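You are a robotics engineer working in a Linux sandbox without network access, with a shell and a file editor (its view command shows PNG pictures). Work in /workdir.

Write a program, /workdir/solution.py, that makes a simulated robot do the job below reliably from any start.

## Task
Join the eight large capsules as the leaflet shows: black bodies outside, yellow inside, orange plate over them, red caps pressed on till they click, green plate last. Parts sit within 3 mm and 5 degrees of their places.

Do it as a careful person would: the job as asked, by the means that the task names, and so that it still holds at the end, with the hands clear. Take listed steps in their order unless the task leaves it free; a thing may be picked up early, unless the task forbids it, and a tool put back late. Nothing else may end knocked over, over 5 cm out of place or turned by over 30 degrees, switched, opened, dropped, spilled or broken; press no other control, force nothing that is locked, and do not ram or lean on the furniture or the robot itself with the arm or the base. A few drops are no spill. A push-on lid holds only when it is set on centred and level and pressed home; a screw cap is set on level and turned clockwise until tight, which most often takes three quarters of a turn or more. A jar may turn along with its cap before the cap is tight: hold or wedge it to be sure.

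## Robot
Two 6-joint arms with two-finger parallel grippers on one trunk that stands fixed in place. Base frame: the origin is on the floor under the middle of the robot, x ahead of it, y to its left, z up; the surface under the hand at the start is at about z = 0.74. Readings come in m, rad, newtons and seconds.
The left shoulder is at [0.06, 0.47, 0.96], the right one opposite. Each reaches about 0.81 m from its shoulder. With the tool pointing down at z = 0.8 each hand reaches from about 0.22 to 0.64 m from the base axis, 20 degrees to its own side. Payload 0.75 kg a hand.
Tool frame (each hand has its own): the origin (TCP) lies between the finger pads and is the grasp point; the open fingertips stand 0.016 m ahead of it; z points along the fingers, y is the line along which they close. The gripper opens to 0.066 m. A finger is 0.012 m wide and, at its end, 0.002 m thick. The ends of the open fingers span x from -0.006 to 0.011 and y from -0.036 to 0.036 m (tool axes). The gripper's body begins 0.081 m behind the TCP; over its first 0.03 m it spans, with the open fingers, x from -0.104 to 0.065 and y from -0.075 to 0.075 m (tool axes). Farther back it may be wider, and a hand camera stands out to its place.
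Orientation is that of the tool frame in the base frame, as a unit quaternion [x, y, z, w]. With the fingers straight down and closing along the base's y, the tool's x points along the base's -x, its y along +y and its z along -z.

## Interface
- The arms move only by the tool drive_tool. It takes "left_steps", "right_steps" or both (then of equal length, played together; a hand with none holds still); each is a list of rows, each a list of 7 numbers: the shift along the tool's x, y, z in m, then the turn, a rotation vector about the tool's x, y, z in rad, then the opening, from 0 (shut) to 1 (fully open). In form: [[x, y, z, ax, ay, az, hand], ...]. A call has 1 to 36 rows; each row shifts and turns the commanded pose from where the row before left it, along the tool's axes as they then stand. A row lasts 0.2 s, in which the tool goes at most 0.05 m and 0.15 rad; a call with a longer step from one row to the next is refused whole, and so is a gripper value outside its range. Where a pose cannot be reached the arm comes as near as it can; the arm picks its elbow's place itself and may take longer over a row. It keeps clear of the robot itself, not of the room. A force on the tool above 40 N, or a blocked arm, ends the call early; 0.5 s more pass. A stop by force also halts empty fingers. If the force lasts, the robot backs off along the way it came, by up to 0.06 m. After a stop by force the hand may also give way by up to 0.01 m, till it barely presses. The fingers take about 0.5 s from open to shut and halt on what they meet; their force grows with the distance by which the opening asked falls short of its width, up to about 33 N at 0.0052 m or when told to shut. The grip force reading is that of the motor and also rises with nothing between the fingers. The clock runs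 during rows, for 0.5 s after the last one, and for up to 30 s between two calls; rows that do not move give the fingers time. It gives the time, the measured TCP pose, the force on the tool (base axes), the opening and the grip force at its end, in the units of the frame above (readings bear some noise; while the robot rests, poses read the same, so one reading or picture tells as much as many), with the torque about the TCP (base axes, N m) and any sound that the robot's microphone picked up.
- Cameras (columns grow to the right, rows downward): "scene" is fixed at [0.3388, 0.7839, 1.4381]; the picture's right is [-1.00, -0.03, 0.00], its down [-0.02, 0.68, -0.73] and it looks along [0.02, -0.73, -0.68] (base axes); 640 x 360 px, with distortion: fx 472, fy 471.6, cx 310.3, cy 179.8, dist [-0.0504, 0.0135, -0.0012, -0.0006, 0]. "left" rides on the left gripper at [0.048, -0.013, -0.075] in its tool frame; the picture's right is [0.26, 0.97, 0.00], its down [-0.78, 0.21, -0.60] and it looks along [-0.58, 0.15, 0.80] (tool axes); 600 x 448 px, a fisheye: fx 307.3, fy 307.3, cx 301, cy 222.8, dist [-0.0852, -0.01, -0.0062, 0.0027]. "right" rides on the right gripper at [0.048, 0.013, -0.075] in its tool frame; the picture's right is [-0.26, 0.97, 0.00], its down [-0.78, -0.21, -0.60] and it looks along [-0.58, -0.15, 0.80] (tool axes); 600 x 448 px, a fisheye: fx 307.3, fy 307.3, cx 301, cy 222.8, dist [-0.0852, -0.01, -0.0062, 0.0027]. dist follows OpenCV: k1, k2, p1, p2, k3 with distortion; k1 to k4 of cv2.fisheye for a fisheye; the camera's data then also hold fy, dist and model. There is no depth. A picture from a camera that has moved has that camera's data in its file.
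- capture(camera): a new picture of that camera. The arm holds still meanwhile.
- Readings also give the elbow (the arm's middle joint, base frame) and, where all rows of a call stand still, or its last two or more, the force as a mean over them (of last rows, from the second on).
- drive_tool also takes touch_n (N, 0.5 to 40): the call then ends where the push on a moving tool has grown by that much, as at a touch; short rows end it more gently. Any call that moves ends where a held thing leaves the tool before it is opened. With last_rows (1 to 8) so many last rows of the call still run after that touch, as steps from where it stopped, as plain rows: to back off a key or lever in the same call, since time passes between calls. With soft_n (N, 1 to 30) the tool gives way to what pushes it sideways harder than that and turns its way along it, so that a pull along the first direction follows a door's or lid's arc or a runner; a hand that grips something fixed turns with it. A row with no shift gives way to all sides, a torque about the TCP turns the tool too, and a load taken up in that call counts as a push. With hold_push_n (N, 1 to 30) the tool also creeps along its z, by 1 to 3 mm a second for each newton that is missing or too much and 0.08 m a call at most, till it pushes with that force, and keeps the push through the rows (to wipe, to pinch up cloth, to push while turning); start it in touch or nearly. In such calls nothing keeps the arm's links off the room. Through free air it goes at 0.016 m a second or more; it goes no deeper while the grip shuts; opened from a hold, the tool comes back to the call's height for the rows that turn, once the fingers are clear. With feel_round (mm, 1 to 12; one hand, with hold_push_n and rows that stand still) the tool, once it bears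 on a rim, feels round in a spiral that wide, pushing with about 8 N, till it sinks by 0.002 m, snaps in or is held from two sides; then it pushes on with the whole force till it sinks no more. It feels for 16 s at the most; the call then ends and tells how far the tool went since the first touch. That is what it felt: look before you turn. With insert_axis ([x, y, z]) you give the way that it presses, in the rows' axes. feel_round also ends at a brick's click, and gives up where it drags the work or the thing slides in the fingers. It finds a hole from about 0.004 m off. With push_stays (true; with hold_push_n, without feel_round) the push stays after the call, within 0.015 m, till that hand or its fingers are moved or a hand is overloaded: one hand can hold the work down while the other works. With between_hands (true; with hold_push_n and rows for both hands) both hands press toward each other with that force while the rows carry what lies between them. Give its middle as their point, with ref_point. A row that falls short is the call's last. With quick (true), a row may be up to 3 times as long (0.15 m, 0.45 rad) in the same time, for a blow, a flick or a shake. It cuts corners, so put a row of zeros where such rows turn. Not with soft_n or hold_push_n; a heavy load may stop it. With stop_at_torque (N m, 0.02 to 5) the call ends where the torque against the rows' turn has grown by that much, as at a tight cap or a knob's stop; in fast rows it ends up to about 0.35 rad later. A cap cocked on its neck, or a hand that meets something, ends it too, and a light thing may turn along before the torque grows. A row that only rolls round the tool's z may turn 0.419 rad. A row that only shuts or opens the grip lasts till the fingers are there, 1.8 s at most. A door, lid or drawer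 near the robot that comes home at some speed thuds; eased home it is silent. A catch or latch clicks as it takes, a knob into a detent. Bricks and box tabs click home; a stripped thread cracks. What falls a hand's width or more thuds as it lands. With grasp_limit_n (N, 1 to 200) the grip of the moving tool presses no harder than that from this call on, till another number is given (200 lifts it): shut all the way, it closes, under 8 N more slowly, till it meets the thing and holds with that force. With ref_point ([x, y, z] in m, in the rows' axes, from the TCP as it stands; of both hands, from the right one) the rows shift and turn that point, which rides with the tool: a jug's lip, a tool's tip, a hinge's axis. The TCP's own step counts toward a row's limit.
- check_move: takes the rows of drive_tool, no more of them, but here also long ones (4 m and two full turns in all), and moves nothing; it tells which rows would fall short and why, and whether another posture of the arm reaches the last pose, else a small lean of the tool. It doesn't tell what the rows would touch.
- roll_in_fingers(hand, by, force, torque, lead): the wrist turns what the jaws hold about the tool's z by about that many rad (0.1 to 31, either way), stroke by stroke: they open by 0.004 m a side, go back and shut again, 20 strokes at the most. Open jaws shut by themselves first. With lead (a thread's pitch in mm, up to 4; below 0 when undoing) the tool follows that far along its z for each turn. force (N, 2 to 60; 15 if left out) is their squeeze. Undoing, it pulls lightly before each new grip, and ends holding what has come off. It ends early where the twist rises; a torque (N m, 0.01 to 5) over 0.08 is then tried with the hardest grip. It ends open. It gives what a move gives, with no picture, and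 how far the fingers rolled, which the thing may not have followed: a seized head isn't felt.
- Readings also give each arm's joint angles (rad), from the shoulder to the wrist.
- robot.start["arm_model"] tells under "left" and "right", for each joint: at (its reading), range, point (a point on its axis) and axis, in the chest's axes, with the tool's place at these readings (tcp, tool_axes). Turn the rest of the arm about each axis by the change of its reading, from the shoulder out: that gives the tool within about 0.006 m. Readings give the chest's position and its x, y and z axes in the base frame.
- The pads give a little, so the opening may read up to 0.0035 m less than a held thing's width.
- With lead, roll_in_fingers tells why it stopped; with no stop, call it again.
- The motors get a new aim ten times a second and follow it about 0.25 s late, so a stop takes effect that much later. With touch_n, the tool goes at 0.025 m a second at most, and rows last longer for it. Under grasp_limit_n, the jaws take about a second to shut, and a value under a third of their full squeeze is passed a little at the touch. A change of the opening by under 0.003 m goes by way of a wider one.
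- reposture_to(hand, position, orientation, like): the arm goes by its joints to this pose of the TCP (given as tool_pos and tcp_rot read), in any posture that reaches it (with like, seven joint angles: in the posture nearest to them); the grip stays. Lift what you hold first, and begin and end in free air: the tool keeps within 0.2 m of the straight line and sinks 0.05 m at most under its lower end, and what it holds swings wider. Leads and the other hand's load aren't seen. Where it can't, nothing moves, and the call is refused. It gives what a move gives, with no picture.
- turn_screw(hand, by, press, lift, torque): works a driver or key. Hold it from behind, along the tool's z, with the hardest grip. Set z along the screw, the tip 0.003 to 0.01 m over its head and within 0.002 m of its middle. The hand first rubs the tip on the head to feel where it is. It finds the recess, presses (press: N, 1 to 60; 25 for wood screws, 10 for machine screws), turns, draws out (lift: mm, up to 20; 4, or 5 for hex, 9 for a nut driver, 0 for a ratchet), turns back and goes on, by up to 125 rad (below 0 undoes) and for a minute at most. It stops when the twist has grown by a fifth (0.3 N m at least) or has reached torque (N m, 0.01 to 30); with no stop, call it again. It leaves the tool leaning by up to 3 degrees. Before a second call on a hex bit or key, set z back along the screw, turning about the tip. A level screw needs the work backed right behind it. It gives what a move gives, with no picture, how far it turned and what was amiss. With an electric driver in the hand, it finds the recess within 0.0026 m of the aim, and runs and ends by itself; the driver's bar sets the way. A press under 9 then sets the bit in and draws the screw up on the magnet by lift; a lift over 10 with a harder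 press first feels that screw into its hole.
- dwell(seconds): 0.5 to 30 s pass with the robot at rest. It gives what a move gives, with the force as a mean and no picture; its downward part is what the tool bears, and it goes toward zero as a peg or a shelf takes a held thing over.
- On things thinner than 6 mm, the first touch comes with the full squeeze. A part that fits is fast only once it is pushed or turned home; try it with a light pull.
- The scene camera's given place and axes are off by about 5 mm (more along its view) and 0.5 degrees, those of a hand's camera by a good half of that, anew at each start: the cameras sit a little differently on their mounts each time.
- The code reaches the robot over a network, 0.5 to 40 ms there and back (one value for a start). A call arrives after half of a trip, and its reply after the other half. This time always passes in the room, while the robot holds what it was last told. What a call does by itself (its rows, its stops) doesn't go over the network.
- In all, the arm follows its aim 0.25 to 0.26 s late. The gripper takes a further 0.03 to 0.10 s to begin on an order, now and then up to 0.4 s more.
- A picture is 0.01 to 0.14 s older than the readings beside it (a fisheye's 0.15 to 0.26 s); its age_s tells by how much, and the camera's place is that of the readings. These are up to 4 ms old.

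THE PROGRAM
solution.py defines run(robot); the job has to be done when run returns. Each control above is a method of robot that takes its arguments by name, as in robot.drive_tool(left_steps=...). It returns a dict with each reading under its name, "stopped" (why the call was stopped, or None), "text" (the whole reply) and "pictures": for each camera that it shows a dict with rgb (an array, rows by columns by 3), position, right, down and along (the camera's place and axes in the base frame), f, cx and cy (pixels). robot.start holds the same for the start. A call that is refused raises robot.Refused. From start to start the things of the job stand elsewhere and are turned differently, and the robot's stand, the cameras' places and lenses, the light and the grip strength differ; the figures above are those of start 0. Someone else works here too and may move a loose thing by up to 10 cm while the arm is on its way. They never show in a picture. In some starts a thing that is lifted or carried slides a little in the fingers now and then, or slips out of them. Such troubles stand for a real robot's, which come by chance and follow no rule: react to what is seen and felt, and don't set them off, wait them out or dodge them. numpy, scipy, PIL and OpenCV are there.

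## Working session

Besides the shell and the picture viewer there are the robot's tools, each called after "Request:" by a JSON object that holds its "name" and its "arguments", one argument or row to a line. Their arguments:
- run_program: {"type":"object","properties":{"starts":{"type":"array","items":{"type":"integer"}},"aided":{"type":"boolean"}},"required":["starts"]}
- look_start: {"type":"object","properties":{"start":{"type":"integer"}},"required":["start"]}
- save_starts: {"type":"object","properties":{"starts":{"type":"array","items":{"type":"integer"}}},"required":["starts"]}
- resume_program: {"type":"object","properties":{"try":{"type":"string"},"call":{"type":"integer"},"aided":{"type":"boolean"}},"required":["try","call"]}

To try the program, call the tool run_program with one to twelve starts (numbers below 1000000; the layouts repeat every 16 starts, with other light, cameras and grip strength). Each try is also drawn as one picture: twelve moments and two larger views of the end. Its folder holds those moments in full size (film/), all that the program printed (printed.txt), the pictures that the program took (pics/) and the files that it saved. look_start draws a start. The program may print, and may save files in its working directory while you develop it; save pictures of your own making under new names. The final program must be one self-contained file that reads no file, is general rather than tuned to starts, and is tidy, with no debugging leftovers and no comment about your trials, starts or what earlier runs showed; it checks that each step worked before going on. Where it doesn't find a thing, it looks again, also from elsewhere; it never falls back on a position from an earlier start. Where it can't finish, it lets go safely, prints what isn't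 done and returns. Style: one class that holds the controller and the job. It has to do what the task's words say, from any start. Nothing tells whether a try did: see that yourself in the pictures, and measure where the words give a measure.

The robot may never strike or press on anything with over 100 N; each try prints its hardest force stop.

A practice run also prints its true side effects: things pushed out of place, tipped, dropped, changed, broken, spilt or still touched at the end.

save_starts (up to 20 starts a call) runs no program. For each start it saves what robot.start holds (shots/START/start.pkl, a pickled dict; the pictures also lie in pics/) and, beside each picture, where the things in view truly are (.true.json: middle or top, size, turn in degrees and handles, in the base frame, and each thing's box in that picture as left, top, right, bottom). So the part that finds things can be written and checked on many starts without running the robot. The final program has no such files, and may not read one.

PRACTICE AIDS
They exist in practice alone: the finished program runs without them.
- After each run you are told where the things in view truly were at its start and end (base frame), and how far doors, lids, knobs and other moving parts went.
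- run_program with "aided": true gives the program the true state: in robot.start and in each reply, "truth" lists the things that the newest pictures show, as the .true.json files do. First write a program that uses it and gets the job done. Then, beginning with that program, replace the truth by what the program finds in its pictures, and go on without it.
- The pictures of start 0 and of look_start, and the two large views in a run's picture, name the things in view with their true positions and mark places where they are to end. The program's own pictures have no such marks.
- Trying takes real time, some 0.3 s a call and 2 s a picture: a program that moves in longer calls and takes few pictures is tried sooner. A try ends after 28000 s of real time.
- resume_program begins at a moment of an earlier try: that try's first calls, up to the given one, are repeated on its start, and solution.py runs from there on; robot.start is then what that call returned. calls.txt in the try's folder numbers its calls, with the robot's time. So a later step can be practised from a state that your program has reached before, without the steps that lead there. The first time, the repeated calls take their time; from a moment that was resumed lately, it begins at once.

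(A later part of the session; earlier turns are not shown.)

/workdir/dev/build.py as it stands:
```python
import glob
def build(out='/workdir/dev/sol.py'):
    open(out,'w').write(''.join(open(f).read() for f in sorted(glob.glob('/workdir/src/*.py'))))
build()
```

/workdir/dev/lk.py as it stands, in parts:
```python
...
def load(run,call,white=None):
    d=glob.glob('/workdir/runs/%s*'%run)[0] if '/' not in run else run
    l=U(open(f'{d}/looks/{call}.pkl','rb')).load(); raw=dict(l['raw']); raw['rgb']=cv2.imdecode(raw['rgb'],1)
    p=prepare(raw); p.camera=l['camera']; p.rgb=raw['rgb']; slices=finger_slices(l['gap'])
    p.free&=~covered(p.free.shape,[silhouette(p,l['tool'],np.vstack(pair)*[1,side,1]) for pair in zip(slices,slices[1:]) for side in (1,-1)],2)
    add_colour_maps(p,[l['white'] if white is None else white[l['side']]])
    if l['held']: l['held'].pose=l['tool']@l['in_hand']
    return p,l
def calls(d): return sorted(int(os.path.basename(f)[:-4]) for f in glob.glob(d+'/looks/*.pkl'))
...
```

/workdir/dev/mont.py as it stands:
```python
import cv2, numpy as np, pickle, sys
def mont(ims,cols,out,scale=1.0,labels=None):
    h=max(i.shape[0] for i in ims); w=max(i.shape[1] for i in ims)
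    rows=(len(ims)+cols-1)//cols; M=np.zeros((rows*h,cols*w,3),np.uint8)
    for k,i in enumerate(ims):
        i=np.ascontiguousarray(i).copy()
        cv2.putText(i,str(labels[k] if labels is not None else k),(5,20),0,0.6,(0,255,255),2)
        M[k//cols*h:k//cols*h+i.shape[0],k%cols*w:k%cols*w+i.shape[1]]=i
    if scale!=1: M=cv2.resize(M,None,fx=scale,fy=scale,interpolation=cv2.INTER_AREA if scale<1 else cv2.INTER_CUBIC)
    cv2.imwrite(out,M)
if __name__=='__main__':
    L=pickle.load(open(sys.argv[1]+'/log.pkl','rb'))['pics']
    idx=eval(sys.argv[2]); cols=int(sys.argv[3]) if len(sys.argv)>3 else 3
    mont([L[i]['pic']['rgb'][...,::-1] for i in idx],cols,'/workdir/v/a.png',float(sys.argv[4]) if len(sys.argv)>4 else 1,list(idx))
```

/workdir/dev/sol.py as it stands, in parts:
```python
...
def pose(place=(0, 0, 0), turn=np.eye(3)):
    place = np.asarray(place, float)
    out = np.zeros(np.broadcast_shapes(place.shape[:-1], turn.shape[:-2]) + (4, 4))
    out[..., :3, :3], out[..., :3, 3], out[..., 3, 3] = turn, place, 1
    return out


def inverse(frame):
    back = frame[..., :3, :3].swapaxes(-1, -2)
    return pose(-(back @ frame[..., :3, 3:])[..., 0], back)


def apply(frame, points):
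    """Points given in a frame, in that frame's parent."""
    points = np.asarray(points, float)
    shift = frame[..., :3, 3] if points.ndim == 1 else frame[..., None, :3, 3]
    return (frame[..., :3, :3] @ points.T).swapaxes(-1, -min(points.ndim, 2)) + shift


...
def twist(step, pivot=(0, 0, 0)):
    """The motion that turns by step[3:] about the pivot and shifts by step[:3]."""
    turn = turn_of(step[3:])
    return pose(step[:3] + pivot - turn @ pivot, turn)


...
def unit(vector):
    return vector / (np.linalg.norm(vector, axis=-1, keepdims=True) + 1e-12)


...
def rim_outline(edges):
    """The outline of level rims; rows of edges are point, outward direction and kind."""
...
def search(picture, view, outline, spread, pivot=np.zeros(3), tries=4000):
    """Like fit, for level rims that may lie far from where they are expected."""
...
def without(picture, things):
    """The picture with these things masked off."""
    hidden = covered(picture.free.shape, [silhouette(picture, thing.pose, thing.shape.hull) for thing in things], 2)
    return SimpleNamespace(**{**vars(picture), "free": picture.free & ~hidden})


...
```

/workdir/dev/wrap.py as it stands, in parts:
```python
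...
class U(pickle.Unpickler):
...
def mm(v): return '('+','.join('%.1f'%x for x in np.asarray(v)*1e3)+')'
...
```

```bash
cd /workdir/dev; nproc; cat > e64.py <<'EOF'
from lk import *
from multiprocessing import Pool
def test(p,things,base=pose()):
    bare=without(p,things); eye=p.camera[:3,3]
    board=search(bare,inverse(p.camera),rim_outline(BOARD_EDGES),np.diag([0.002]*3+[0.008]*3),eye)
    view=inverse(p.camera)@twist(board.step,eye)@base; o=rim_outline(BASE_EDGES)
    old=fit(bare,view,o,np.diag([0.0004]*3+[0.002]*3),BASE_TOP*UP)
    new=search(bare,view,o,np.diag([0.005,0.005,0.0004,0.002,0.002,0.04]),BASE_TOP*UP)
    return board,old,new
def one(d):
    out=[]
    for c in calls(d):
        l=U(open(f'{d}/looks/{c}.pkl','rb')).load()
        if l['caller']!='view' or c<36: continue
        cam=l['camera']; 
        q=unit(apply(inverse(cam),BASE_TOP*UP))
        if q[2]<0.85 or cam[2,3]<0.92: continue
        p,l=load(d,c); t=time.time(); b,o,n=test(p,l['things'])
        tr=[x for x in l['truth'] or [] if 'base' in x['name']]
        out.append((d[-12:],c,b.score,b.share,b.step,o.score,o.share,n.score,n.share,n.step,[np.r_[(x['centre']-l['O'])[:2]*1e3,x.get('turn',0)] for x in tr],time.time()-t,sum(t.seated for t in l['things'])))
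    return out
def show(r): print(r[0],r[1],'seated',r[12],'board %d %.2f'%r[2:4],mm(r[4][:3]),'old %d %.2f new %d %.2f'%r[5:9],mm(r[9][:2]),'%.1f'%np.degrees(r[9][5]),*r[10],'%.1fs'%r[11])
if __name__=='__main__':
    with Pool(2) as P_: R=sum(P_.map(one,[g for a in sys.argv[1:] for g in sorted(glob.glob('/workdir/runs/'+a))]),[])
    pickle.dump(R,open('/tmp/R64.pkl','wb'))
    for r in R[:70]: show(r)
EOF
timeout 500 python e64.py 040_start238 035_start71
```

```text
2
040_start238 40 seated 0 board 193 0.68 (0.1,0.3,0.1) old 121 0.60 new 123 0.60 (-0.1,-0.1) -0.1 0.1s
040_start238 373 seated 5 board 94 0.59 (-0.2,-0.0,0.1) old 8 0.05 new 59 0.36 (-2.6,0.9) -1.2 0.1s
040_start238 375 seated 5 board 78 0.59 (-0.0,-0.0,0.1) old 6 0.04 new 49 0.33 (-2.6,1.0) -1.2 0.1s
040_start238 377 seated 5 board 118 0.59 (-0.1,-0.2,0.1) old 12 0.07 new 59 0.34 (-2.6,0.8) -1.2 0.1s
040_start238 380 seated 5 board 110 0.58 (-0.1,-0.1,-0.2) old 13 0.10 new 47 0.33 (-2.9,0.6) -1.2 0.1s
040_start238 397 seated 5 board 95 0.57 (-0.1,-0.2,0.1) old 11 0.07 new 59 0.36 (-2.6,0.7) -1.2 0.1s
040_start238 401 seated 5 board 111 0.53 (0.4,0.5,-0.1) old 16 0.10 new 60 0.35 (-2.5,0.3) -1.0 0.1s
040_start238 404 seated 5 board 77 0.59 (-0.1,-0.1,0.1) old 6 0.04 new 50 0.35 (-2.6,0.9) -1.2 0.1s
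040_start238 416 seated 5 board 90 0.59 (-0.2,-0.2,-0.1) old 9 0.06 new 52 0.33 (-2.4,0.8) -1.1 0.1s
040_start238 418 seated 5 board 94 0.58 (-0.0,-0.0,-0.0) old 12 0.08 new 58 0.35 (-2.5,0.7) -1.1 0.1s
040_start238 422 seated 5 board 132 0.56 (0.1,0.3,-0.2) old 18 0.10 new 60 0.34 (-2.4,0.3) -1.1 0.1s
040_start238 425 seated 4 board 96 0.53 (0.2,0.2,0.1) old 15 0.09 new 55 0.31 (-2.1,0.3) -1.0 0.1s
040_start238 427 seated 4 board 140 0.63 (0.0,-0.3,-0.0) old 16 0.09 new 56 0.31 (-2.4,0.5) -1.1 0.1s
040_start238 432 seated 4 board 58 0.63 (0.3,0.2,0.2) old 20 0.14 new 57 0.42 (-2.0,0.1) -1.1 0.1s
040_start238 435 seated 4 board 169 0.60 (0.2,0.3,-0.1) old 15 0.08 new 57 0.28 (-2.2,0.3) -0.9 0.1s
040_start238 437 seated 4 board 93 0.54 (0.2,-0.2,-0.1) old 0 0.01 new 14 0.25 (-2.7,0.7) -1.1 0.1s
040_start238 449 seated 4 board 90 0.57 (0.2,0.2,-0.6) old 6 0.05 new 57 0.42 (-2.5,0.4) -1.0 0.1s
040_start238 465 seated 4 board 146 0.68 (-0.1,0.3,0.0) old 19 0.11 new 50 0.29 (-2.5,0.5) -1.1 0.1s
040_start238 467 seated 4 board 127 0.65 (-0.3,0.3,-2.2) old 27 0.23 new 71 0.57 (-2.4,0.1) -1.4 0.1s
040_start238 475 seated 4 board 119 0.67 (0.5,0.4,1.1) old 13 0.11 new 48 0.39 (-2.4,0.2) -0.9 0.1s
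040_start238 478 seated 4 board 138 0.60 (0.0,0.5,-0.1) old 18 0.10 new 77 0.41 (-2.4,0.5) -1.1 0.1s
040_start238 480 seated 4 board 157 0.68 (0.2,0.5,0.0) old 11 0.07 new 51 0.29 (-2.3,0.6) -1.1 0.1s
040_start238 485 seated 4 board 86 0.62 (0.0,0.5,-0.6) old 4 0.05 new 37 0.44 (-2.9,0.5) -1.2 0.1s
040_start238 494 seated 4 board 178 0.64 (0.2,-0.1,0.7) old 15 0.12 new 57 0.46 (-2.5,0.1) -1.2 0.1s
040_start238 511 seated 4 board 155 0.56 (0.5,-0.4,1.2) old 11 0.10 new 39 0.35 (-2.2,1.0) -1.0 0.1s
040_start238 791 seated 4 board 116 0.72 (0.1,0.0,0.3) old 17 0.16 new 36 0.36 (-2.2,0.4) -0.7 0.1s
040_start238 793 seated 4 board 137 0.58 (-1.1,-0.1,-3.6) old 19 0.10 new 70 0.37 (-2.5,0.7) -1.2 0.1s
040_start238 802 seated 4 board 56 0.52 (-0.5,-0.2,-1.2) old 3 0.03 new 28 0.32 (-2.9,0.7) -0.8 0.1s
040_start238 808 seated 4 board 108 0.56 (-0.0,0.2,-1.0) old 19 0.11 new 52 0.29 (-3.3,0.1) -0.9 0.1s
040_start238 810 seated 4 board 130 0.59 (0.0,-0.0,0.1) old 24 0.15 new 68 0.45 (-2.5,0.5) -0.8 0.1s
040_start238 848 seated 4 board 105 0.53 (0.2,-0.1,-0.1) old 19 0.11 new 58 0.29 (-2.7,0.8) -1.0 0.1s
040_start238 852 seated 4 board 61 0.57 (-0.2,-0.2,-0.4) old 9 0.06 new 50 0.35 (-2.7,0.9) -1.1 0.1s
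040_start238 860 seated 4 board 144 0.56 (0.2,0.2,-0.1) old 15 0.14 new 37 0.31 (-2.2,0.5) -1.0 0.1s
040_start238 878 seated 4 board 103 0.58 (0.1,-0.4,-0.8) old 20 0.14 new 69 0.48 (-2.4,0.6) -1.0 0.1s
040_start238 930 seated 4 board 155 0.61 (0.5,0.3,0.0) old 12 0.12 new 36 0.34 (-2.4,0.6) -1.0 0.1s
040_start238 942 seated 4 board 197 0.66 (0.1,0.2,0.1) old 13 0.11 new 41 0.35 (-2.5,0.6) -1.1 0.1s
040_start238 944 seated 4 board 77 0.69 (-1.0,0.6,0.0) old 14 0.13 new 58 0.49 (-2.7,0.5) -1.2 0.1s
040_start238 969 seated 4 board 130 0.58 (0.7,0.7,4.3) old 19 0.13 new 72 0.49 (-2.8,0.0) -1.2 0.1s
040_start238 974 seated 4 board 85 0.54 (0.1,-0.2,-0.2) old 13 0.09 new 58 0.40 (-2.8,1.0) -1.2 0.1s
040_start238 976 seated 4 board 88 0.50 (-0.0,0.1,0.6) old 1 0.10 new 3 0.28 (0.0,0.7) -0.3 0.1s
040_start238 978 seated 4 board 72 0.57 (-0.1,-0.1,-0.2) old 3 0.03 new 43 0.40 (-2.8,1.1) -0.9 0.1s
040_start238 980 seated 4 board 78 0.50 (0.3,0.7,1.4) old 12 0.08 new 62 0.37 (-2.4,0.5) -1.1 0.1s
040_start238 982 seated 4 board 140 0.63 (0.0,-0.2,-0.0) old 14 0.08 new 55 0.31 (-2.6,0.5) -1.1 0.1s
040_start238 989 seated 4 board 67 0.53 (0.2,0.1,-0.1) old 5 0.04 new 39 0.33 (-2.9,1.0) -1.1 0.1s
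040_start238 991 seated 4 board 103 0.49 (0.3,0.1,-0.2) old 14 0.09 new 66 0.40 (-2.8,0.6) -1.1 0.1s
040_start238 993 seated 4 board 62 0.49 (0.1,-0.0,0.3) old 17 0.16 new 54 0.50 (-2.5,0.4) -1.2 0.1s
040_start238 995 seated 4 board 107 0.54 (0.0,0.1,-0.1) old 14 0.08 new 55 0.30 (-2.6,0.4) -1.2 0.1s
040_start238 1002 seated 4 board 70 0.61 (-0.1,0.1,-0.2) old 4 0.05 new 34 0.33 (-2.4,1.0) -1.0 0.1s
040_start238 1013 seated 4 board 52 0.52 (0.0,-0.1,-0.2) old 0 0.01 new 23 0.37 (-2.5,0.5) -1.0 0.1s
040_start238 1021 seated 4 board 147 0.57 (-0.1,-0.2,0.1) old 21 0.11 new 73 0.38 (-2.8,0.6) -1.0 0.1s
040_start238 1038 seated 4 board 157 0.65 (0.3,-0.2,0.1) old 22 0.15 new 87 0.60 (-2.5,0.4) -1.2 0.1s
/035_start71 39 seated 0 board 204 0.69 (0.0,0.0,-0.0) old 112 0.59 new 113 0.60 (-0.1,-0.2) -0.0 0.1s
/035_start71 73 seated 1 board 39 0.57 (0.3,-0.3,0.0) old 48 0.38 new 55 0.44 (0.4,0.4) -0.1 0.1s
/035_start71 368 seated 8 board 41 0.55 (-0.1,0.1,0.2) old 37 0.29 new 42 0.34 (0.5,-0.0) -0.0 0.1s
/035_start71 370 seated 8 board 119 0.67 (0.3,-0.1,0.1) old 36 0.51 new 38 0.54 (0.2,-0.2) 0.1 0.1s
/035_start71 716 seated 17 board 134 0.64 (0.6,-0.2,-0.1) old 15 0.27 new 18 0.32 (-0.2,-0.4) -0.1 0.1s
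/035_start71 718 seated 17 board 107 0.64 (0.1,0.1,0.2) old 14 0.26 new 19 0.35 (-0.1,-0.3) 0.5 0.1s
/035_start71 745 seated 17 board 118 0.59 (0.8,-0.2,0.6) old 14 0.68 new 15 0.74 (0.1,0.0) 0.1 0.1s
/035_start71 777 seated 18 board 77 0.63 (0.3,-0.1,-0.3) old 15 0.30 new 19 0.37 (0.2,-0.0) -0.3 0.1s
/035_start71 779 seated 18 board 66 0.64 (0.1,0.0,-0.1) old 22 0.41 new 24 0.46 (-0.0,-0.1) -0.1 0.1s
/035_start71 781 seated 18 board 148 0.64 (0.7,-0.2,-0.1) old 9 0.20 new 15 0.31 (-0.3,-0.3) 0.1 0.1s
/035_start71 783 seated 18 board 145 0.64 (1.0,-0.1,-0.1) old 10 0.21 new 14 0.30 (-0.4,0.1) 0.0 0.1s
/035_start71 801 seated 18 board 135 0.64 (0.6,-0.1,-0.1) old 11 0.24 new 17 0.35 (-0.4,-0.0) 0.1 0.1s
/035_start71 803 seated 18 board 121 0.60 (0.6,0.0,0.3) old 14 0.31 new 18 0.40 (-0.3,0.1) -0.1 0.1s
/035_start71 806 seated 18 board 43 0.56 (0.2,-0.0,-0.6) old 20 0.40 new 23 0.46 (-0.2,0.4) -0.1 0.0s
/035_start71 808 seated 18 board 140 0.64 (0.5,-0.6,0.3) old 17 0.32 new 18 0.34 (-0.1,-0.6) 0.0 0.1s
/035_start71 824 seated 18 board 135 0.65 (0.6,-0.2,-0.1) old 14 0.28 new 16 0.33 (-0.3,0.0) 0.1 0.1s
/035_start71 826 seated 18 board 128 0.62 (0.3,-0.3,0.0) old 6 0.20 new 25 0.79 (0.7,0.3) 0.2 0.1s
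/035_start71 828 seated 18 board 80 0.62 (0.4,0.1,0.3) old 17 0.31 new 20 0.37 (-0.2,-0.7) -0.1 0.1s
/035_start71 830 seated 18 board 64 0.71 (0.1,0.4,-0.2) old 3 0.13 new 15 0.61 (0.9,0.0) 0.1 0.0s
```

```bash
cd /workdir/dev; timeout 560 python e64.py '03[5678]*' '040*' >/dev/null; cat > e65.py <<'EOF'
from e64 import *
R=pickle.load(open('/tmp/R64.pkl','rb')); print(len(R))
def hit(r): return r[2]>30 and r[3]>0.4 and r[8]>0.25 and r[7]>2*r[5]+8
import collections
C=collections.Counter(r[0] for r in R if hit(r)); print(C)
for r in R:
    if r[7]>1.5*r[5]+5 and C[r[0]]<8: show(r)
EOF
python e65.py | head -70
```

```text
1101
Counter({'040_start238': 46, '/036_start94': 6, '040_start222': 5, '/036_start84': 4, '/036_start85': 4, '/035_start71': 3, '038_start124': 3, '038_start142': 2, '038_start115': 1, '038_start119': 1})
/035_start65 763 seated 18 board 163 0.68 (0.1,0.4,-0.0) old 4 0.09 new 13 0.25 (-0.7,-0.2) -0.1 0.1s
/035_start71 826 seated 18 board 128 0.62 (0.3,-0.3,0.0) old 6 0.20 new 25 0.79 (0.7,0.3) 0.2 0.1s
/035_start71 830 seated 18 board 64 0.71 (0.1,0.4,-0.2) old 3 0.13 new 15 0.61 (0.9,0.0) 0.1 0.0s
/035_start71 953 seated 17 board 140 0.67 (-0.4,0.1,-1.0) old 6 0.10 new 21 0.45 (-1.6,1.7) 1.9 0.1s
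/035_start75 933 seated 18 board 73 0.79 (-0.1,0.2,0.2) old 11 0.44 new 23 0.87 (0.5,0.4) 0.0 0.0s
/035_start78 892 seated 15 board 94 0.52 (0.1,0.0,1.6) old 6 0.14 new 17 0.39 (0.3,1.0) -0.1 0.1s
/036_start84 779 seated 18 board 84 0.76 (0.1,-0.2,-0.0) old 0 0.00 new 14 0.36 (-3.2,-0.1) 0.1 0.1s
/036_start84 782 seated 18 board 78 0.72 (0.1,0.2,0.2) old 0 0.00 new 18 0.35 (-2.4,-0.6) 0.5 0.1s
/036_start84 784 seated 18 board 166 0.78 (0.1,-0.1,0.0) old 0 0.01 new 20 0.39 (-3.4,-0.2) 0.4 0.1s
/036_start84 786 seated 18 board 132 0.73 (0.3,0.2,0.1) old 0 0.00 new 13 0.31 (-2.6,-0.0) 0.9 0.1s
/036_start85 846 seated 18 board 140 0.72 (-0.0,-0.0,-0.1) old 10 0.20 new 21 0.41 (-0.5,-0.3) 0.1 0.1s
/036_start85 861 seated 18 board 140 0.70 (-0.1,-0.1,0.1) old 6 0.13 new 17 0.37 (-0.6,-0.3) -0.0 0.1s
/036_start85 876 seated 18 board 138 0.72 (-0.1,-0.1,0.1) old 4 0.09 new 19 0.40 (-0.8,-0.2) 0.1 0.1s
/036_start85 891 seated 18 board 139 0.71 (-0.0,-0.1,0.6) old 5 0.12 new 19 0.38 (-0.6,-0.4) 0.1 0.1s
/036_start85 905 seated 18 board 143 0.72 (0.1,-0.1,0.3) old 8 0.17 new 19 0.38 (-0.6,-0.2) 0.2 0.1s
/036_start85 919 seated 18 board 169 0.71 (0.3,0.0,0.6) old 7 0.16 new 19 0.39 (-0.7,-0.3) 0.1 0.1s
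/036_start85 934 seated 18 board 142 0.72 (-0.2,0.1,-0.4) old 6 0.12 new 21 0.40 (-0.6,-0.3) 0.2 0.1s
/036_start85 952 seated 18 board 143 0.72 (0.1,-0.1,0.3) old 5 0.11 new 21 0.42 (-0.7,-0.4) 0.2 0.1s
/036_start85 968 seated 18 board 139 0.70 (-0.1,0.0,-0.1) old 5 0.11 new 22 0.42 (-0.7,-0.6) 0.1 0.1s
/036_start85 982 seated 18 board 137 0.70 (-0.3,0.3,-1.1) old 7 0.15 new 18 0.35 (-0.6,-0.3) 0.1 0.1s
/036_start85 998 seated 18 board 139 0.71 (-0.0,0.0,0.1) old 10 0.20 new 21 0.41 (-0.5,-0.5) 0.1 0.1s
/036_start85 1013 seated 18 board 131 0.73 (0.0,-0.2,0.3) old 8 0.16 new 20 0.39 (-0.7,-0.4) 0.1 0.1s
/036_start86 646 seated 18 board 121 0.70 (0.2,0.3,0.3) old 6 0.16 new 19 0.44 (-0.2,0.0) -0.4 0.1s
/036_start86 702 seated 18 board 119 0.69 (0.2,0.3,0.5) old 9 0.22 new 23 0.55 (-0.5,-0.8) -0.0 0.1s
/036_start86 704 seated 18 board 81 0.72 (0.3,-0.0,0.5) old 7 0.20 new 18 0.46 (0.6,0.6) 0.2 0.1s
/036_start86 827 seated 18 board 105 0.74 (0.2,0.1,0.5) old 12 0.26 new 26 0.53 (-0.2,0.6) -0.3 0.1s
/036_start90 650 seated 17 board 123 0.56 (-0.0,0.1,0.2) old 12 0.21 new 24 0.42 (-0.5,-0.1) -0.2 0.1s
/036_start90 793 seated 18 board 113 0.58 (-0.2,-0.1,-0.4) old 9 0.19 new 19 0.39 (-0.4,-0.6) -0.1 0.1s
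/036_start90 855 seated 18 board 111 0.58 (0.1,-0.1,0.1) old 7 0.15 new 18 0.37 (-0.5,-0.6) 0.0 0.1s
/036_start90 869 seated 18 board 112 0.57 (0.2,-0.3,0.2) old 8 0.17 new 19 0.38 (-0.5,-0.3) 0.1 0.1s
/036_start91 912 seated 18 board 98 0.69 (0.0,0.2,0.2) old 8 0.18 new 22 0.46 (-0.6,0.5) -0.1 0.0s
/036_start91 942 seated 18 board 95 0.68 (0.1,0.2,0.2) old 9 0.20 new 22 0.46 (-0.6,-0.3) -0.1 0.1s
/036_start92 935 seated 17 board 131 0.76 (0.0,0.4,-0.0) old 13 0.22 new 33 0.56 (-0.6,-0.5) -0.0 0.1s
/036_start92 1072 seated 18 board 173 0.72 (0.1,0.0,-0.0) old 5 0.26 new 15 0.76 (-0.5,0.3) -0.0 0.1s
/036_start94 977 seated 18 board 166 0.67 (0.3,0.0,0.4) old 5 0.13 new 19 0.43 (-0.7,-0.2) 0.1 0.1s
/036_start94 995 seated 18 board 160 0.66 (0.3,-0.5,2.6) old 4 0.11 new 20 0.44 (-1.0,-0.5) 0.2 0.1s
/036_start94 1010 seated 18 board 160 0.66 (0.1,0.0,-0.1) old 3 0.08 new 19 0.43 (-1.0,-0.1) 0.2 0.1s
/036_start94 1027 seated 18 board 164 0.66 (0.4,0.0,0.6) old 4 0.09 new 20 0.44 (-1.0,-0.3) 0.2 0.1s
/036_start94 1042 seated 18 board 155 0.65 (0.1,0.1,-0.4) old 3 0.08 new 19 0.44 (-1.1,-0.2) 0.2 0.1s
/036_start94 1061 seated 18 board 157 0.66 (0.3,-0.0,0.1) old 6 0.14 new 19 0.43 (-1.2,-0.3) 0.0 0.1s
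/036_start94 1078 seated 18 board 157 0.65 (0.3,-0.0,0.1) old 6 0.15 new 19 0.42 (-1.3,-0.0) 0.1 0.1s
/036_start94 1094 seated 18 board 155 0.67 (0.2,0.0,0.1) old 7 0.16 new 20 0.45 (-1.3,-0.4) 0.0 0.1s
/036_start94 1110 seated 18 board 159 0.66 (0.3,0.1,0.2) old 5 0.13 new 20 0.45 (-1.4,-0.1) 0.1 0.1s
/036_start94 1129 seated 18 board 152 0.66 (0.3,-0.1,-0.0) old 3 0.07 new 20 0.44 (-1.8,-0.1) -0.2 0.1s
037_start101 902 seated 17 board 135 0.79 (-0.1,0.3,0.0) old 18 0.28 new 34 0.53 (-0.5,-0.5) -0.2 0.1s
037_start103 648 seated 16 board 81 0.56 (0.4,-0.8,-0.3) old 10 0.26 new 24 0.62 (0.6,0.6) 0.1 0.1s
037_start106 722 seated 17 board 110 0.73 (-0.2,0.3,-0.1) old 8 0.14 new 25 0.42 (-0.6,-0.6) -0.2 0.1s
037_start106 763 seated 18 board 82 0.67 (-0.1,-0.4,-0.1) old 11 0.20 new 25 0.45 (-0.6,-0.1) -0.1 0.1s
037_start107 1161 seated 18 board 103 0.58 (-0.3,0.5,0.7) old 9 0.26 new 19 0.57 (0.5,-0.4) 0.1 0.1s
037_start107 1209 seated 18 board 106 0.60 (-0.3,0.1,0.3) old 6 0.20 new 17 0.55 (0.6,0.3) 0.1 0.1s
037_start110 411 seated 9 board 142 0.67 (-0.3,0.2,-2.3) old 8 0.15 new 22 0.40 (-0.8,-0.4) -0.4 0.1s
037_start110 415 seated 9 board 95 0.63 (-0.3,0.2,-0.8) old 11 0.20 new 24 0.44 (-0.7,-0.3) -0.2 0.1s
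037_start111 317 seated 8 board 22 0.50 (-1.5,0.0,-1.3) old 2 0.02 new 29 0.31 (1.0,0.9) -0.0 0.0s
/037_start97 698 seated 17 board 123 0.74 (0.2,0.1,0.1) old 12 0.21 new 23 0.41 (-0.5,-0.7) 0.0 0.1s
/037_start97 793 seated 18 board 123 0.75 (0.0,0.3,-0.2) old 11 0.22 new 23 0.44 (-0.5,0.4) -0.0 0.1s
/037_start99 391 seated 9 board 136 0.71 (-0.1,0.3,-0.1) old 7 0.15 new 22 0.54 (0.8,-0.7) -0.2 0.1s
/037_start99 917 seated 16 board 41 0.25 (-0.0,0.9,-1.5) old 0 0.00 new 8 0.19 (-3.6,-1.6) 0.1 0.1s
038_start112 662 seated 17 board 46 0.60 (0.2,-0.4,0.6) old 3 0.18 new 12 0.60 (-0.4,1.0) 0.0 0.0s
038_start115 789 seated 18 board 103 0.62 (-0.5,0.0,-3.7) old 7 0.16 new 23 0.52 (-0.6,0.0) -0.1 0.1s
038_start119 705 seated 16 board 49 0.58 (0.1,-0.3,-0.2) old 4 0.13 new 12 0.41 (0.8,-1.1) -0.1 0.0s
038_start119 944 seated 18 board 80 0.71 (0.4,0.1,0.1) old 2 0.07 new 24 0.82 (1.0,0.2) 0.1 0.0s
038_start120 650 seated 17 board 165 0.68 (0.3,0.1,0.4) old 11 0.22 new 23 0.44 (-0.5,-0.3) -0.1 0.1s
038_start121 763 seated 17 board 16 0.45 (0.2,0.0,0.0) old 1 0.08 new 10 0.57 (-0.0,3.1) 0.1 0.0s
038_start124 809 seated 17 board 121 0.67 (0.1,0.3,0.4) old 15 0.22 new 29 0.44 (-0.6,-0.4) -0.1 0.1s
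038_start124 872 seated 17 board 154 0.67 (-0.0,0.2,0.3) old 5 0.11 new 20 0.37 (-0.6,-0.1) -0.1 0.1s
038_start124 879 seated 17 board 151 0.68 (0.0,0.0,0.4) old 4 0.09 new 19 0.38 (-0.5,-0.8) -0.1 0.1s
038_start124 902 seated 17 board 47 0.66 (0.1,0.2,0.0) old 6 0.11 new 28 0.49 (1.0,-0.3) -0.1 0.0s
038_start125 861 seated 17 board 66 0.58 (0.0,-0.0,0.2) old 11 0.21 new 28 0.53 (0.6,0.3) 0.1 0.0sException ignored on flushing sys.stdout:
BrokenPipeError: [Errno 32] Broken pipe
```

```bash
cd /workdir/dev; cat > e65.py <<'EOF'
from e64 import *
R=pickle.load(open('/tmp/R64.pkl','rb')); print(len(R))
def move(r): return np.linalg.norm(apply(twist(r[9]),np.c_[PINS,[0,0]])-np.c_[PINS,[0,0]],axis=1).max()
def hit(r): return r[2]>40 and r[3]>0.45 and r[8]>0.25 and r[7]>2*r[5]+8 and move(r)>0.0012
import collections
C=collections.Counter(r[0] for r in R if hit(r)); print(C)
for r in R:
    if hit(r) and '238' not in r[0]: print('%.1f'%(move(r)*1e3),end=' '); show(r)
EOF
python e65.py | head -40; grep -n "stopped\|side eff" ../runs/040_start222/dev.log | head -5
```

```text
1101
Counter({'040_start238': 46, '/036_start94': 6, '/036_start84': 4, '040_start222': 3, '/035_start71': 1})
4.7 /035_start71 953 seated 17 board 140 0.67 (-0.4,0.1,-1.0) old 6 0.10 new 21 0.45 (-1.6,1.7) 1.9 0.1s
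3.3 /036_start84 779 seated 18 board 84 0.76 (0.1,-0.2,-0.0) old 0 0.00 new 14 0.36 (-3.2,-0.1) 0.1 0.1s
3.2 /036_start84 782 seated 18 board 78 0.72 (0.1,0.2,0.2) old 0 0.00 new 18 0.35 (-2.4,-0.6) 0.5 0.1s
4.0 /036_start84 784 seated 18 board 166 0.78 (0.1,-0.1,0.0) old 0 0.01 new 20 0.39 (-3.4,-0.2) 0.4 0.1s
4.0 /036_start84 786 seated 18 board 132 0.73 (0.3,0.2,0.1) old 0 0.00 new 13 0.31 (-2.6,-0.0) 0.9 0.1s
1.4 /036_start94 995 seated 18 board 160 0.66 (0.3,-0.5,2.6) old 4 0.11 new 20 0.44 (-1.0,-0.5) 0.2 0.1s
1.3 /036_start94 1010 seated 18 board 160 0.66 (0.1,0.0,-0.1) old 3 0.08 new 19 0.43 (-1.0,-0.1) 0.2 0.1s
1.3 /036_start94 1027 seated 18 board 164 0.66 (0.4,0.0,0.6) old 4 0.09 new 20 0.44 (-1.0,-0.3) 0.2 0.1s
1.3 /036_start94 1042 seated 18 board 155 0.65 (0.1,0.1,-0.4) old 3 0.08 new 19 0.44 (-1.1,-0.2) 0.2 0.1s
1.5 /036_start94 1110 seated 18 board 159 0.66 (0.3,0.1,0.2) old 5 0.13 new 20 0.45 (-1.4,-0.1) 0.1 0.1s
2.1 /036_start94 1129 seated 18 board 152 0.66 (0.3,-0.1,-0.0) old 3 0.07 new 20 0.44 (-1.8,-0.1) -0.2 0.1s
1.3 040_start222 1237 seated 9 board 116 0.76 (0.1,-0.1,0.1) old 5 0.10 new 20 0.41 (0.8,-0.9) -0.1 0.1s
1.3 040_start222 1373 seated 9 board 134 0.71 (0.0,0.1,1.6) old 6 0.12 new 22 0.43 (-1.0,0.3) 0.2 0.1s
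1.9 040_start222 1652 seated 9 board 72 0.60 (-0.0,0.3,-1.8) old 2 0.05 new 24 0.47 (-1.6,0.4) 0.2 0.0s
```

```bash
cd /workdir/dev; cat e63.py; ls /tmp/R63* 2>/dev/null
```

```text
# seated bodies: measured displacement in pictures taken by unseated()
from lk import *
from multiprocessing import Pool
def one(d):
    out=[]; want=set()
    L=[l.split() for l in open(d+'/dev.log')]; L=[w for w in L if len(w)>2 and w[0].isdigit()]; step=None
    cs=calls(d)
    for w in L:
        if w[2]=='STEP':
            step=int(w[3])
            if step==8: want|={c for c in cs if int(w[0])<c<=int(w[0])+5}
        if step is not None and step<8 and w[2] in('seated','is_seated'): want.add(int(w[0]))
    for c in sorted(want):
        if c not in cs: continue
        p,l=load(d,c)
        if l['held']: continue
        for t in l['truth']:
            k=KIND.get(t['name'])
            if k not in('yellow','black'): continue
            q=np.array(t['centre'])-l['O']; i=np.linalg.norm(HOLES-q[:2],axis=1).argmin(); seat=np.r_[HOLES[i],.781]
            if np.linalg.norm(q-seat)>0.004: continue
            if any(x.kind in PLATES and abs(x.pose[0,3])<.05 and abs(x.pose[1,3])<.1 for x in l['things']): continue
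            sight=p.camera[:3,3]-seat
            if np.hypot(*sight[:2])>0.1: continue
            sc,fr=matched(p,k,pose(seat),pixels_for(p,seat,0.006)); vis=in_view(p,apply(pose(seat),BODY.hull[-24:])).mean()
            out.append((d[-11:],c,k,i,t['tilt'],q-seat,sc,fr[:3,3]-seat,sight,vis,d))
    return out
if __name__=='__main__':
    with Pool(2) as P_: R=sum(P_.map(one,sorted(glob.glob('/workdir/runs/03[35678]*')+glob.glob('/workdir/runs/040*'))),[])
    pickle.dump(R,open('/tmp/R63.pkl','wb'))
    print(len(R),np.bincount([int(r[4]) for r in R]))
    for k in('yellow','black'):
        for lo,hi in((0,2),(3,6),(7,20)):
            D=[np.linalg.norm(r[7])*1e3 for r in R if r[2]==k and lo<=r[4]<=hi and r[6]>.4 and r[9]>.99 and 'start238' not in r[0] and 'start71' not in r[0]]
            if D: print(k,lo,hi,len(D),np.percentile(D,[0,5,50,90,95,99,100]))
    for r in [r for r in R if r[4]>=5][:40]: print(r[:5],mm(r[5]),'%.2f'%r[6],mm(r[7]),(r[8]*1e3).round(),r[9])
/tmp/R63.pkl
```

```bash
cd /workdir/dev; python - <<'EOF'
import pickle,numpy as np
np.set_printoptions(precision=1,suppress=True,linewidth=200)
R=pickle.load(open('/tmp/R63.pkl','rb'))
for k in('yellow','black'):
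    for lo,hi in((0,2),(3,6),(7,20)):
        D=np.array([np.linalg.norm(r[7])*1e3 for r in R if r[2]==k and lo<=r[4]<=hi and r[6]>.4 and 'start238' not in r[0] and 'start71' not in r[0]])
        if len(D): print(k,lo,hi,len(D),np.percentile(D,[0,5,50,90,95,99,100]),[(t,round((D>t).mean(),3)) for t in (2,2.3,2.5,3)])
for r in R:
    if r[4]>=5 and 'start238' not in r[0]: print(r[:5],'%.2f %.1f'%(r[6],np.linalg.norm(r[7])*1e3),r[9])
EOF
```

```text
yellow 0 2 2103 [ 0.   0.2  0.8  1.5  1.9  5.1 12.1] [(2, np.float64(0.044)), (2.3, np.float64(0.035)), (2.5, np.float64(0.029)), (3, np.float64(0.022))]
yellow 7 20 5 [4.4 4.4 4.6 5.2 5.3 5.3 5.3] [(2, np.float64(1.0)), (2.3, np.float64(1.0)), (2.5, np.float64(1.0)), (3, np.float64(1.0))]
black 0 2 774 [ 0.   0.2  0.8  1.5  1.9  8.3 12.4] [(2, np.float64(0.045)), (2.3, np.float64(0.03)), (2.5, np.float64(0.025)), (3, np.float64(0.018))]
black 3 6 4 [0.7 0.8 1.4 1.8 1.8 1.9 1.9] [(2, np.float64(0.0)), (2.3, np.float64(0.0)), (2.5, np.float64(0.0)), (3, np.float64(0.0))]
black 7 20 24 [2.4 2.8 4.3 5.3 5.5 5.6 5.6] [(2, np.float64(1.0)), (2.3, np.float64(1.0)), (2.5, np.float64(0.958)), (3, np.float64(0.917))]
('033_start45', 399, 'black', np.int64(7), 12) 0.84 5.6 0.875
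('033_start45', 403, 'black', np.int64(7), 12) 0.74 4.5 1.0
('033_start45', 405, 'black', np.int64(7), 12) 1.35 5.0 1.0
('033_start45', 407, 'black', np.int64(7), 12) 1.04 5.3 1.0
('033_start45', 409, 'black', np.int64(7), 12) 1.02 5.3 1.0
('033_start45', 421, 'black', np.int64(7), 14) 0.39 4.9 1.0
('033_start45', 424, 'black', np.int64(7), 14) 0.84 5.5 1.0
('033_start45', 426, 'black', np.int64(7), 14) 0.99 5.3 1.0
('033_start45', 428, 'black', np.int64(7), 14) 1.06 5.3 1.0
('033_start46', 275, 'black', np.int64(4), 5) 1.21 1.9 1.0
('036_start93', 196, 'yellow', np.int64(6), 12) 1.20 5.3 1.0
('036_start93', 200, 'yellow', np.int64(6), 12) 1.19 4.6 1.0
('036_start93', 202, 'yellow', np.int64(6), 12) 1.17 4.4 1.0
('036_start93', 204, 'yellow', np.int64(6), 12) 1.16 5.2 1.0
('036_start93', 206, 'yellow', np.int64(6), 12) 1.20 4.4 1.0
('37_start110', 290, 'black', np.int64(4), 11) 1.03 4.8 1.0
('37_start110', 294, 'black', np.int64(4), 11) 0.60 3.8 1.0
('37_start110', 296, 'black', np.int64(4), 11) 1.07 4.1 1.0
('37_start110', 298, 'black', np.int64(4), 11) 0.72 2.8 1.0
('37_start110', 331, 'black', np.int64(4), 11) 0.80 4.4 1.0
('37_start110', 334, 'black', np.int64(4), 11) 0.73 3.8 1.0
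('37_start110', 342, 'black', np.int64(4), 11) 0.79 4.7 1.0
('37_start110', 344, 'black', np.int64(4), 11) 0.85 3.5 1.0
('37_start110', 347, 'black', np.int64(4), 11) 0.54 3.6 1.0
('37_start110', 350, 'black', np.int64(4), 11) 0.93 4.0 1.0
('40_start222', 313, 'black', np.int64(4), 10) 1.24 4.8 1.0
('40_start222', 317, 'black', np.int64(4), 10) 1.03 3.8 1.0
('40_start222', 319, 'black', np.int64(4), 10) 1.14 3.7 1.0
('40_start222', 321, 'black', np.int64(4), 10) 1.04 3.0 1.0
('40_start222', 323, 'black', np.int64(4), 10) 1.05 2.4 1.0
('40_start222', 359, 'black', np.int64(4), 10) 1.09 4.1 1.0
```

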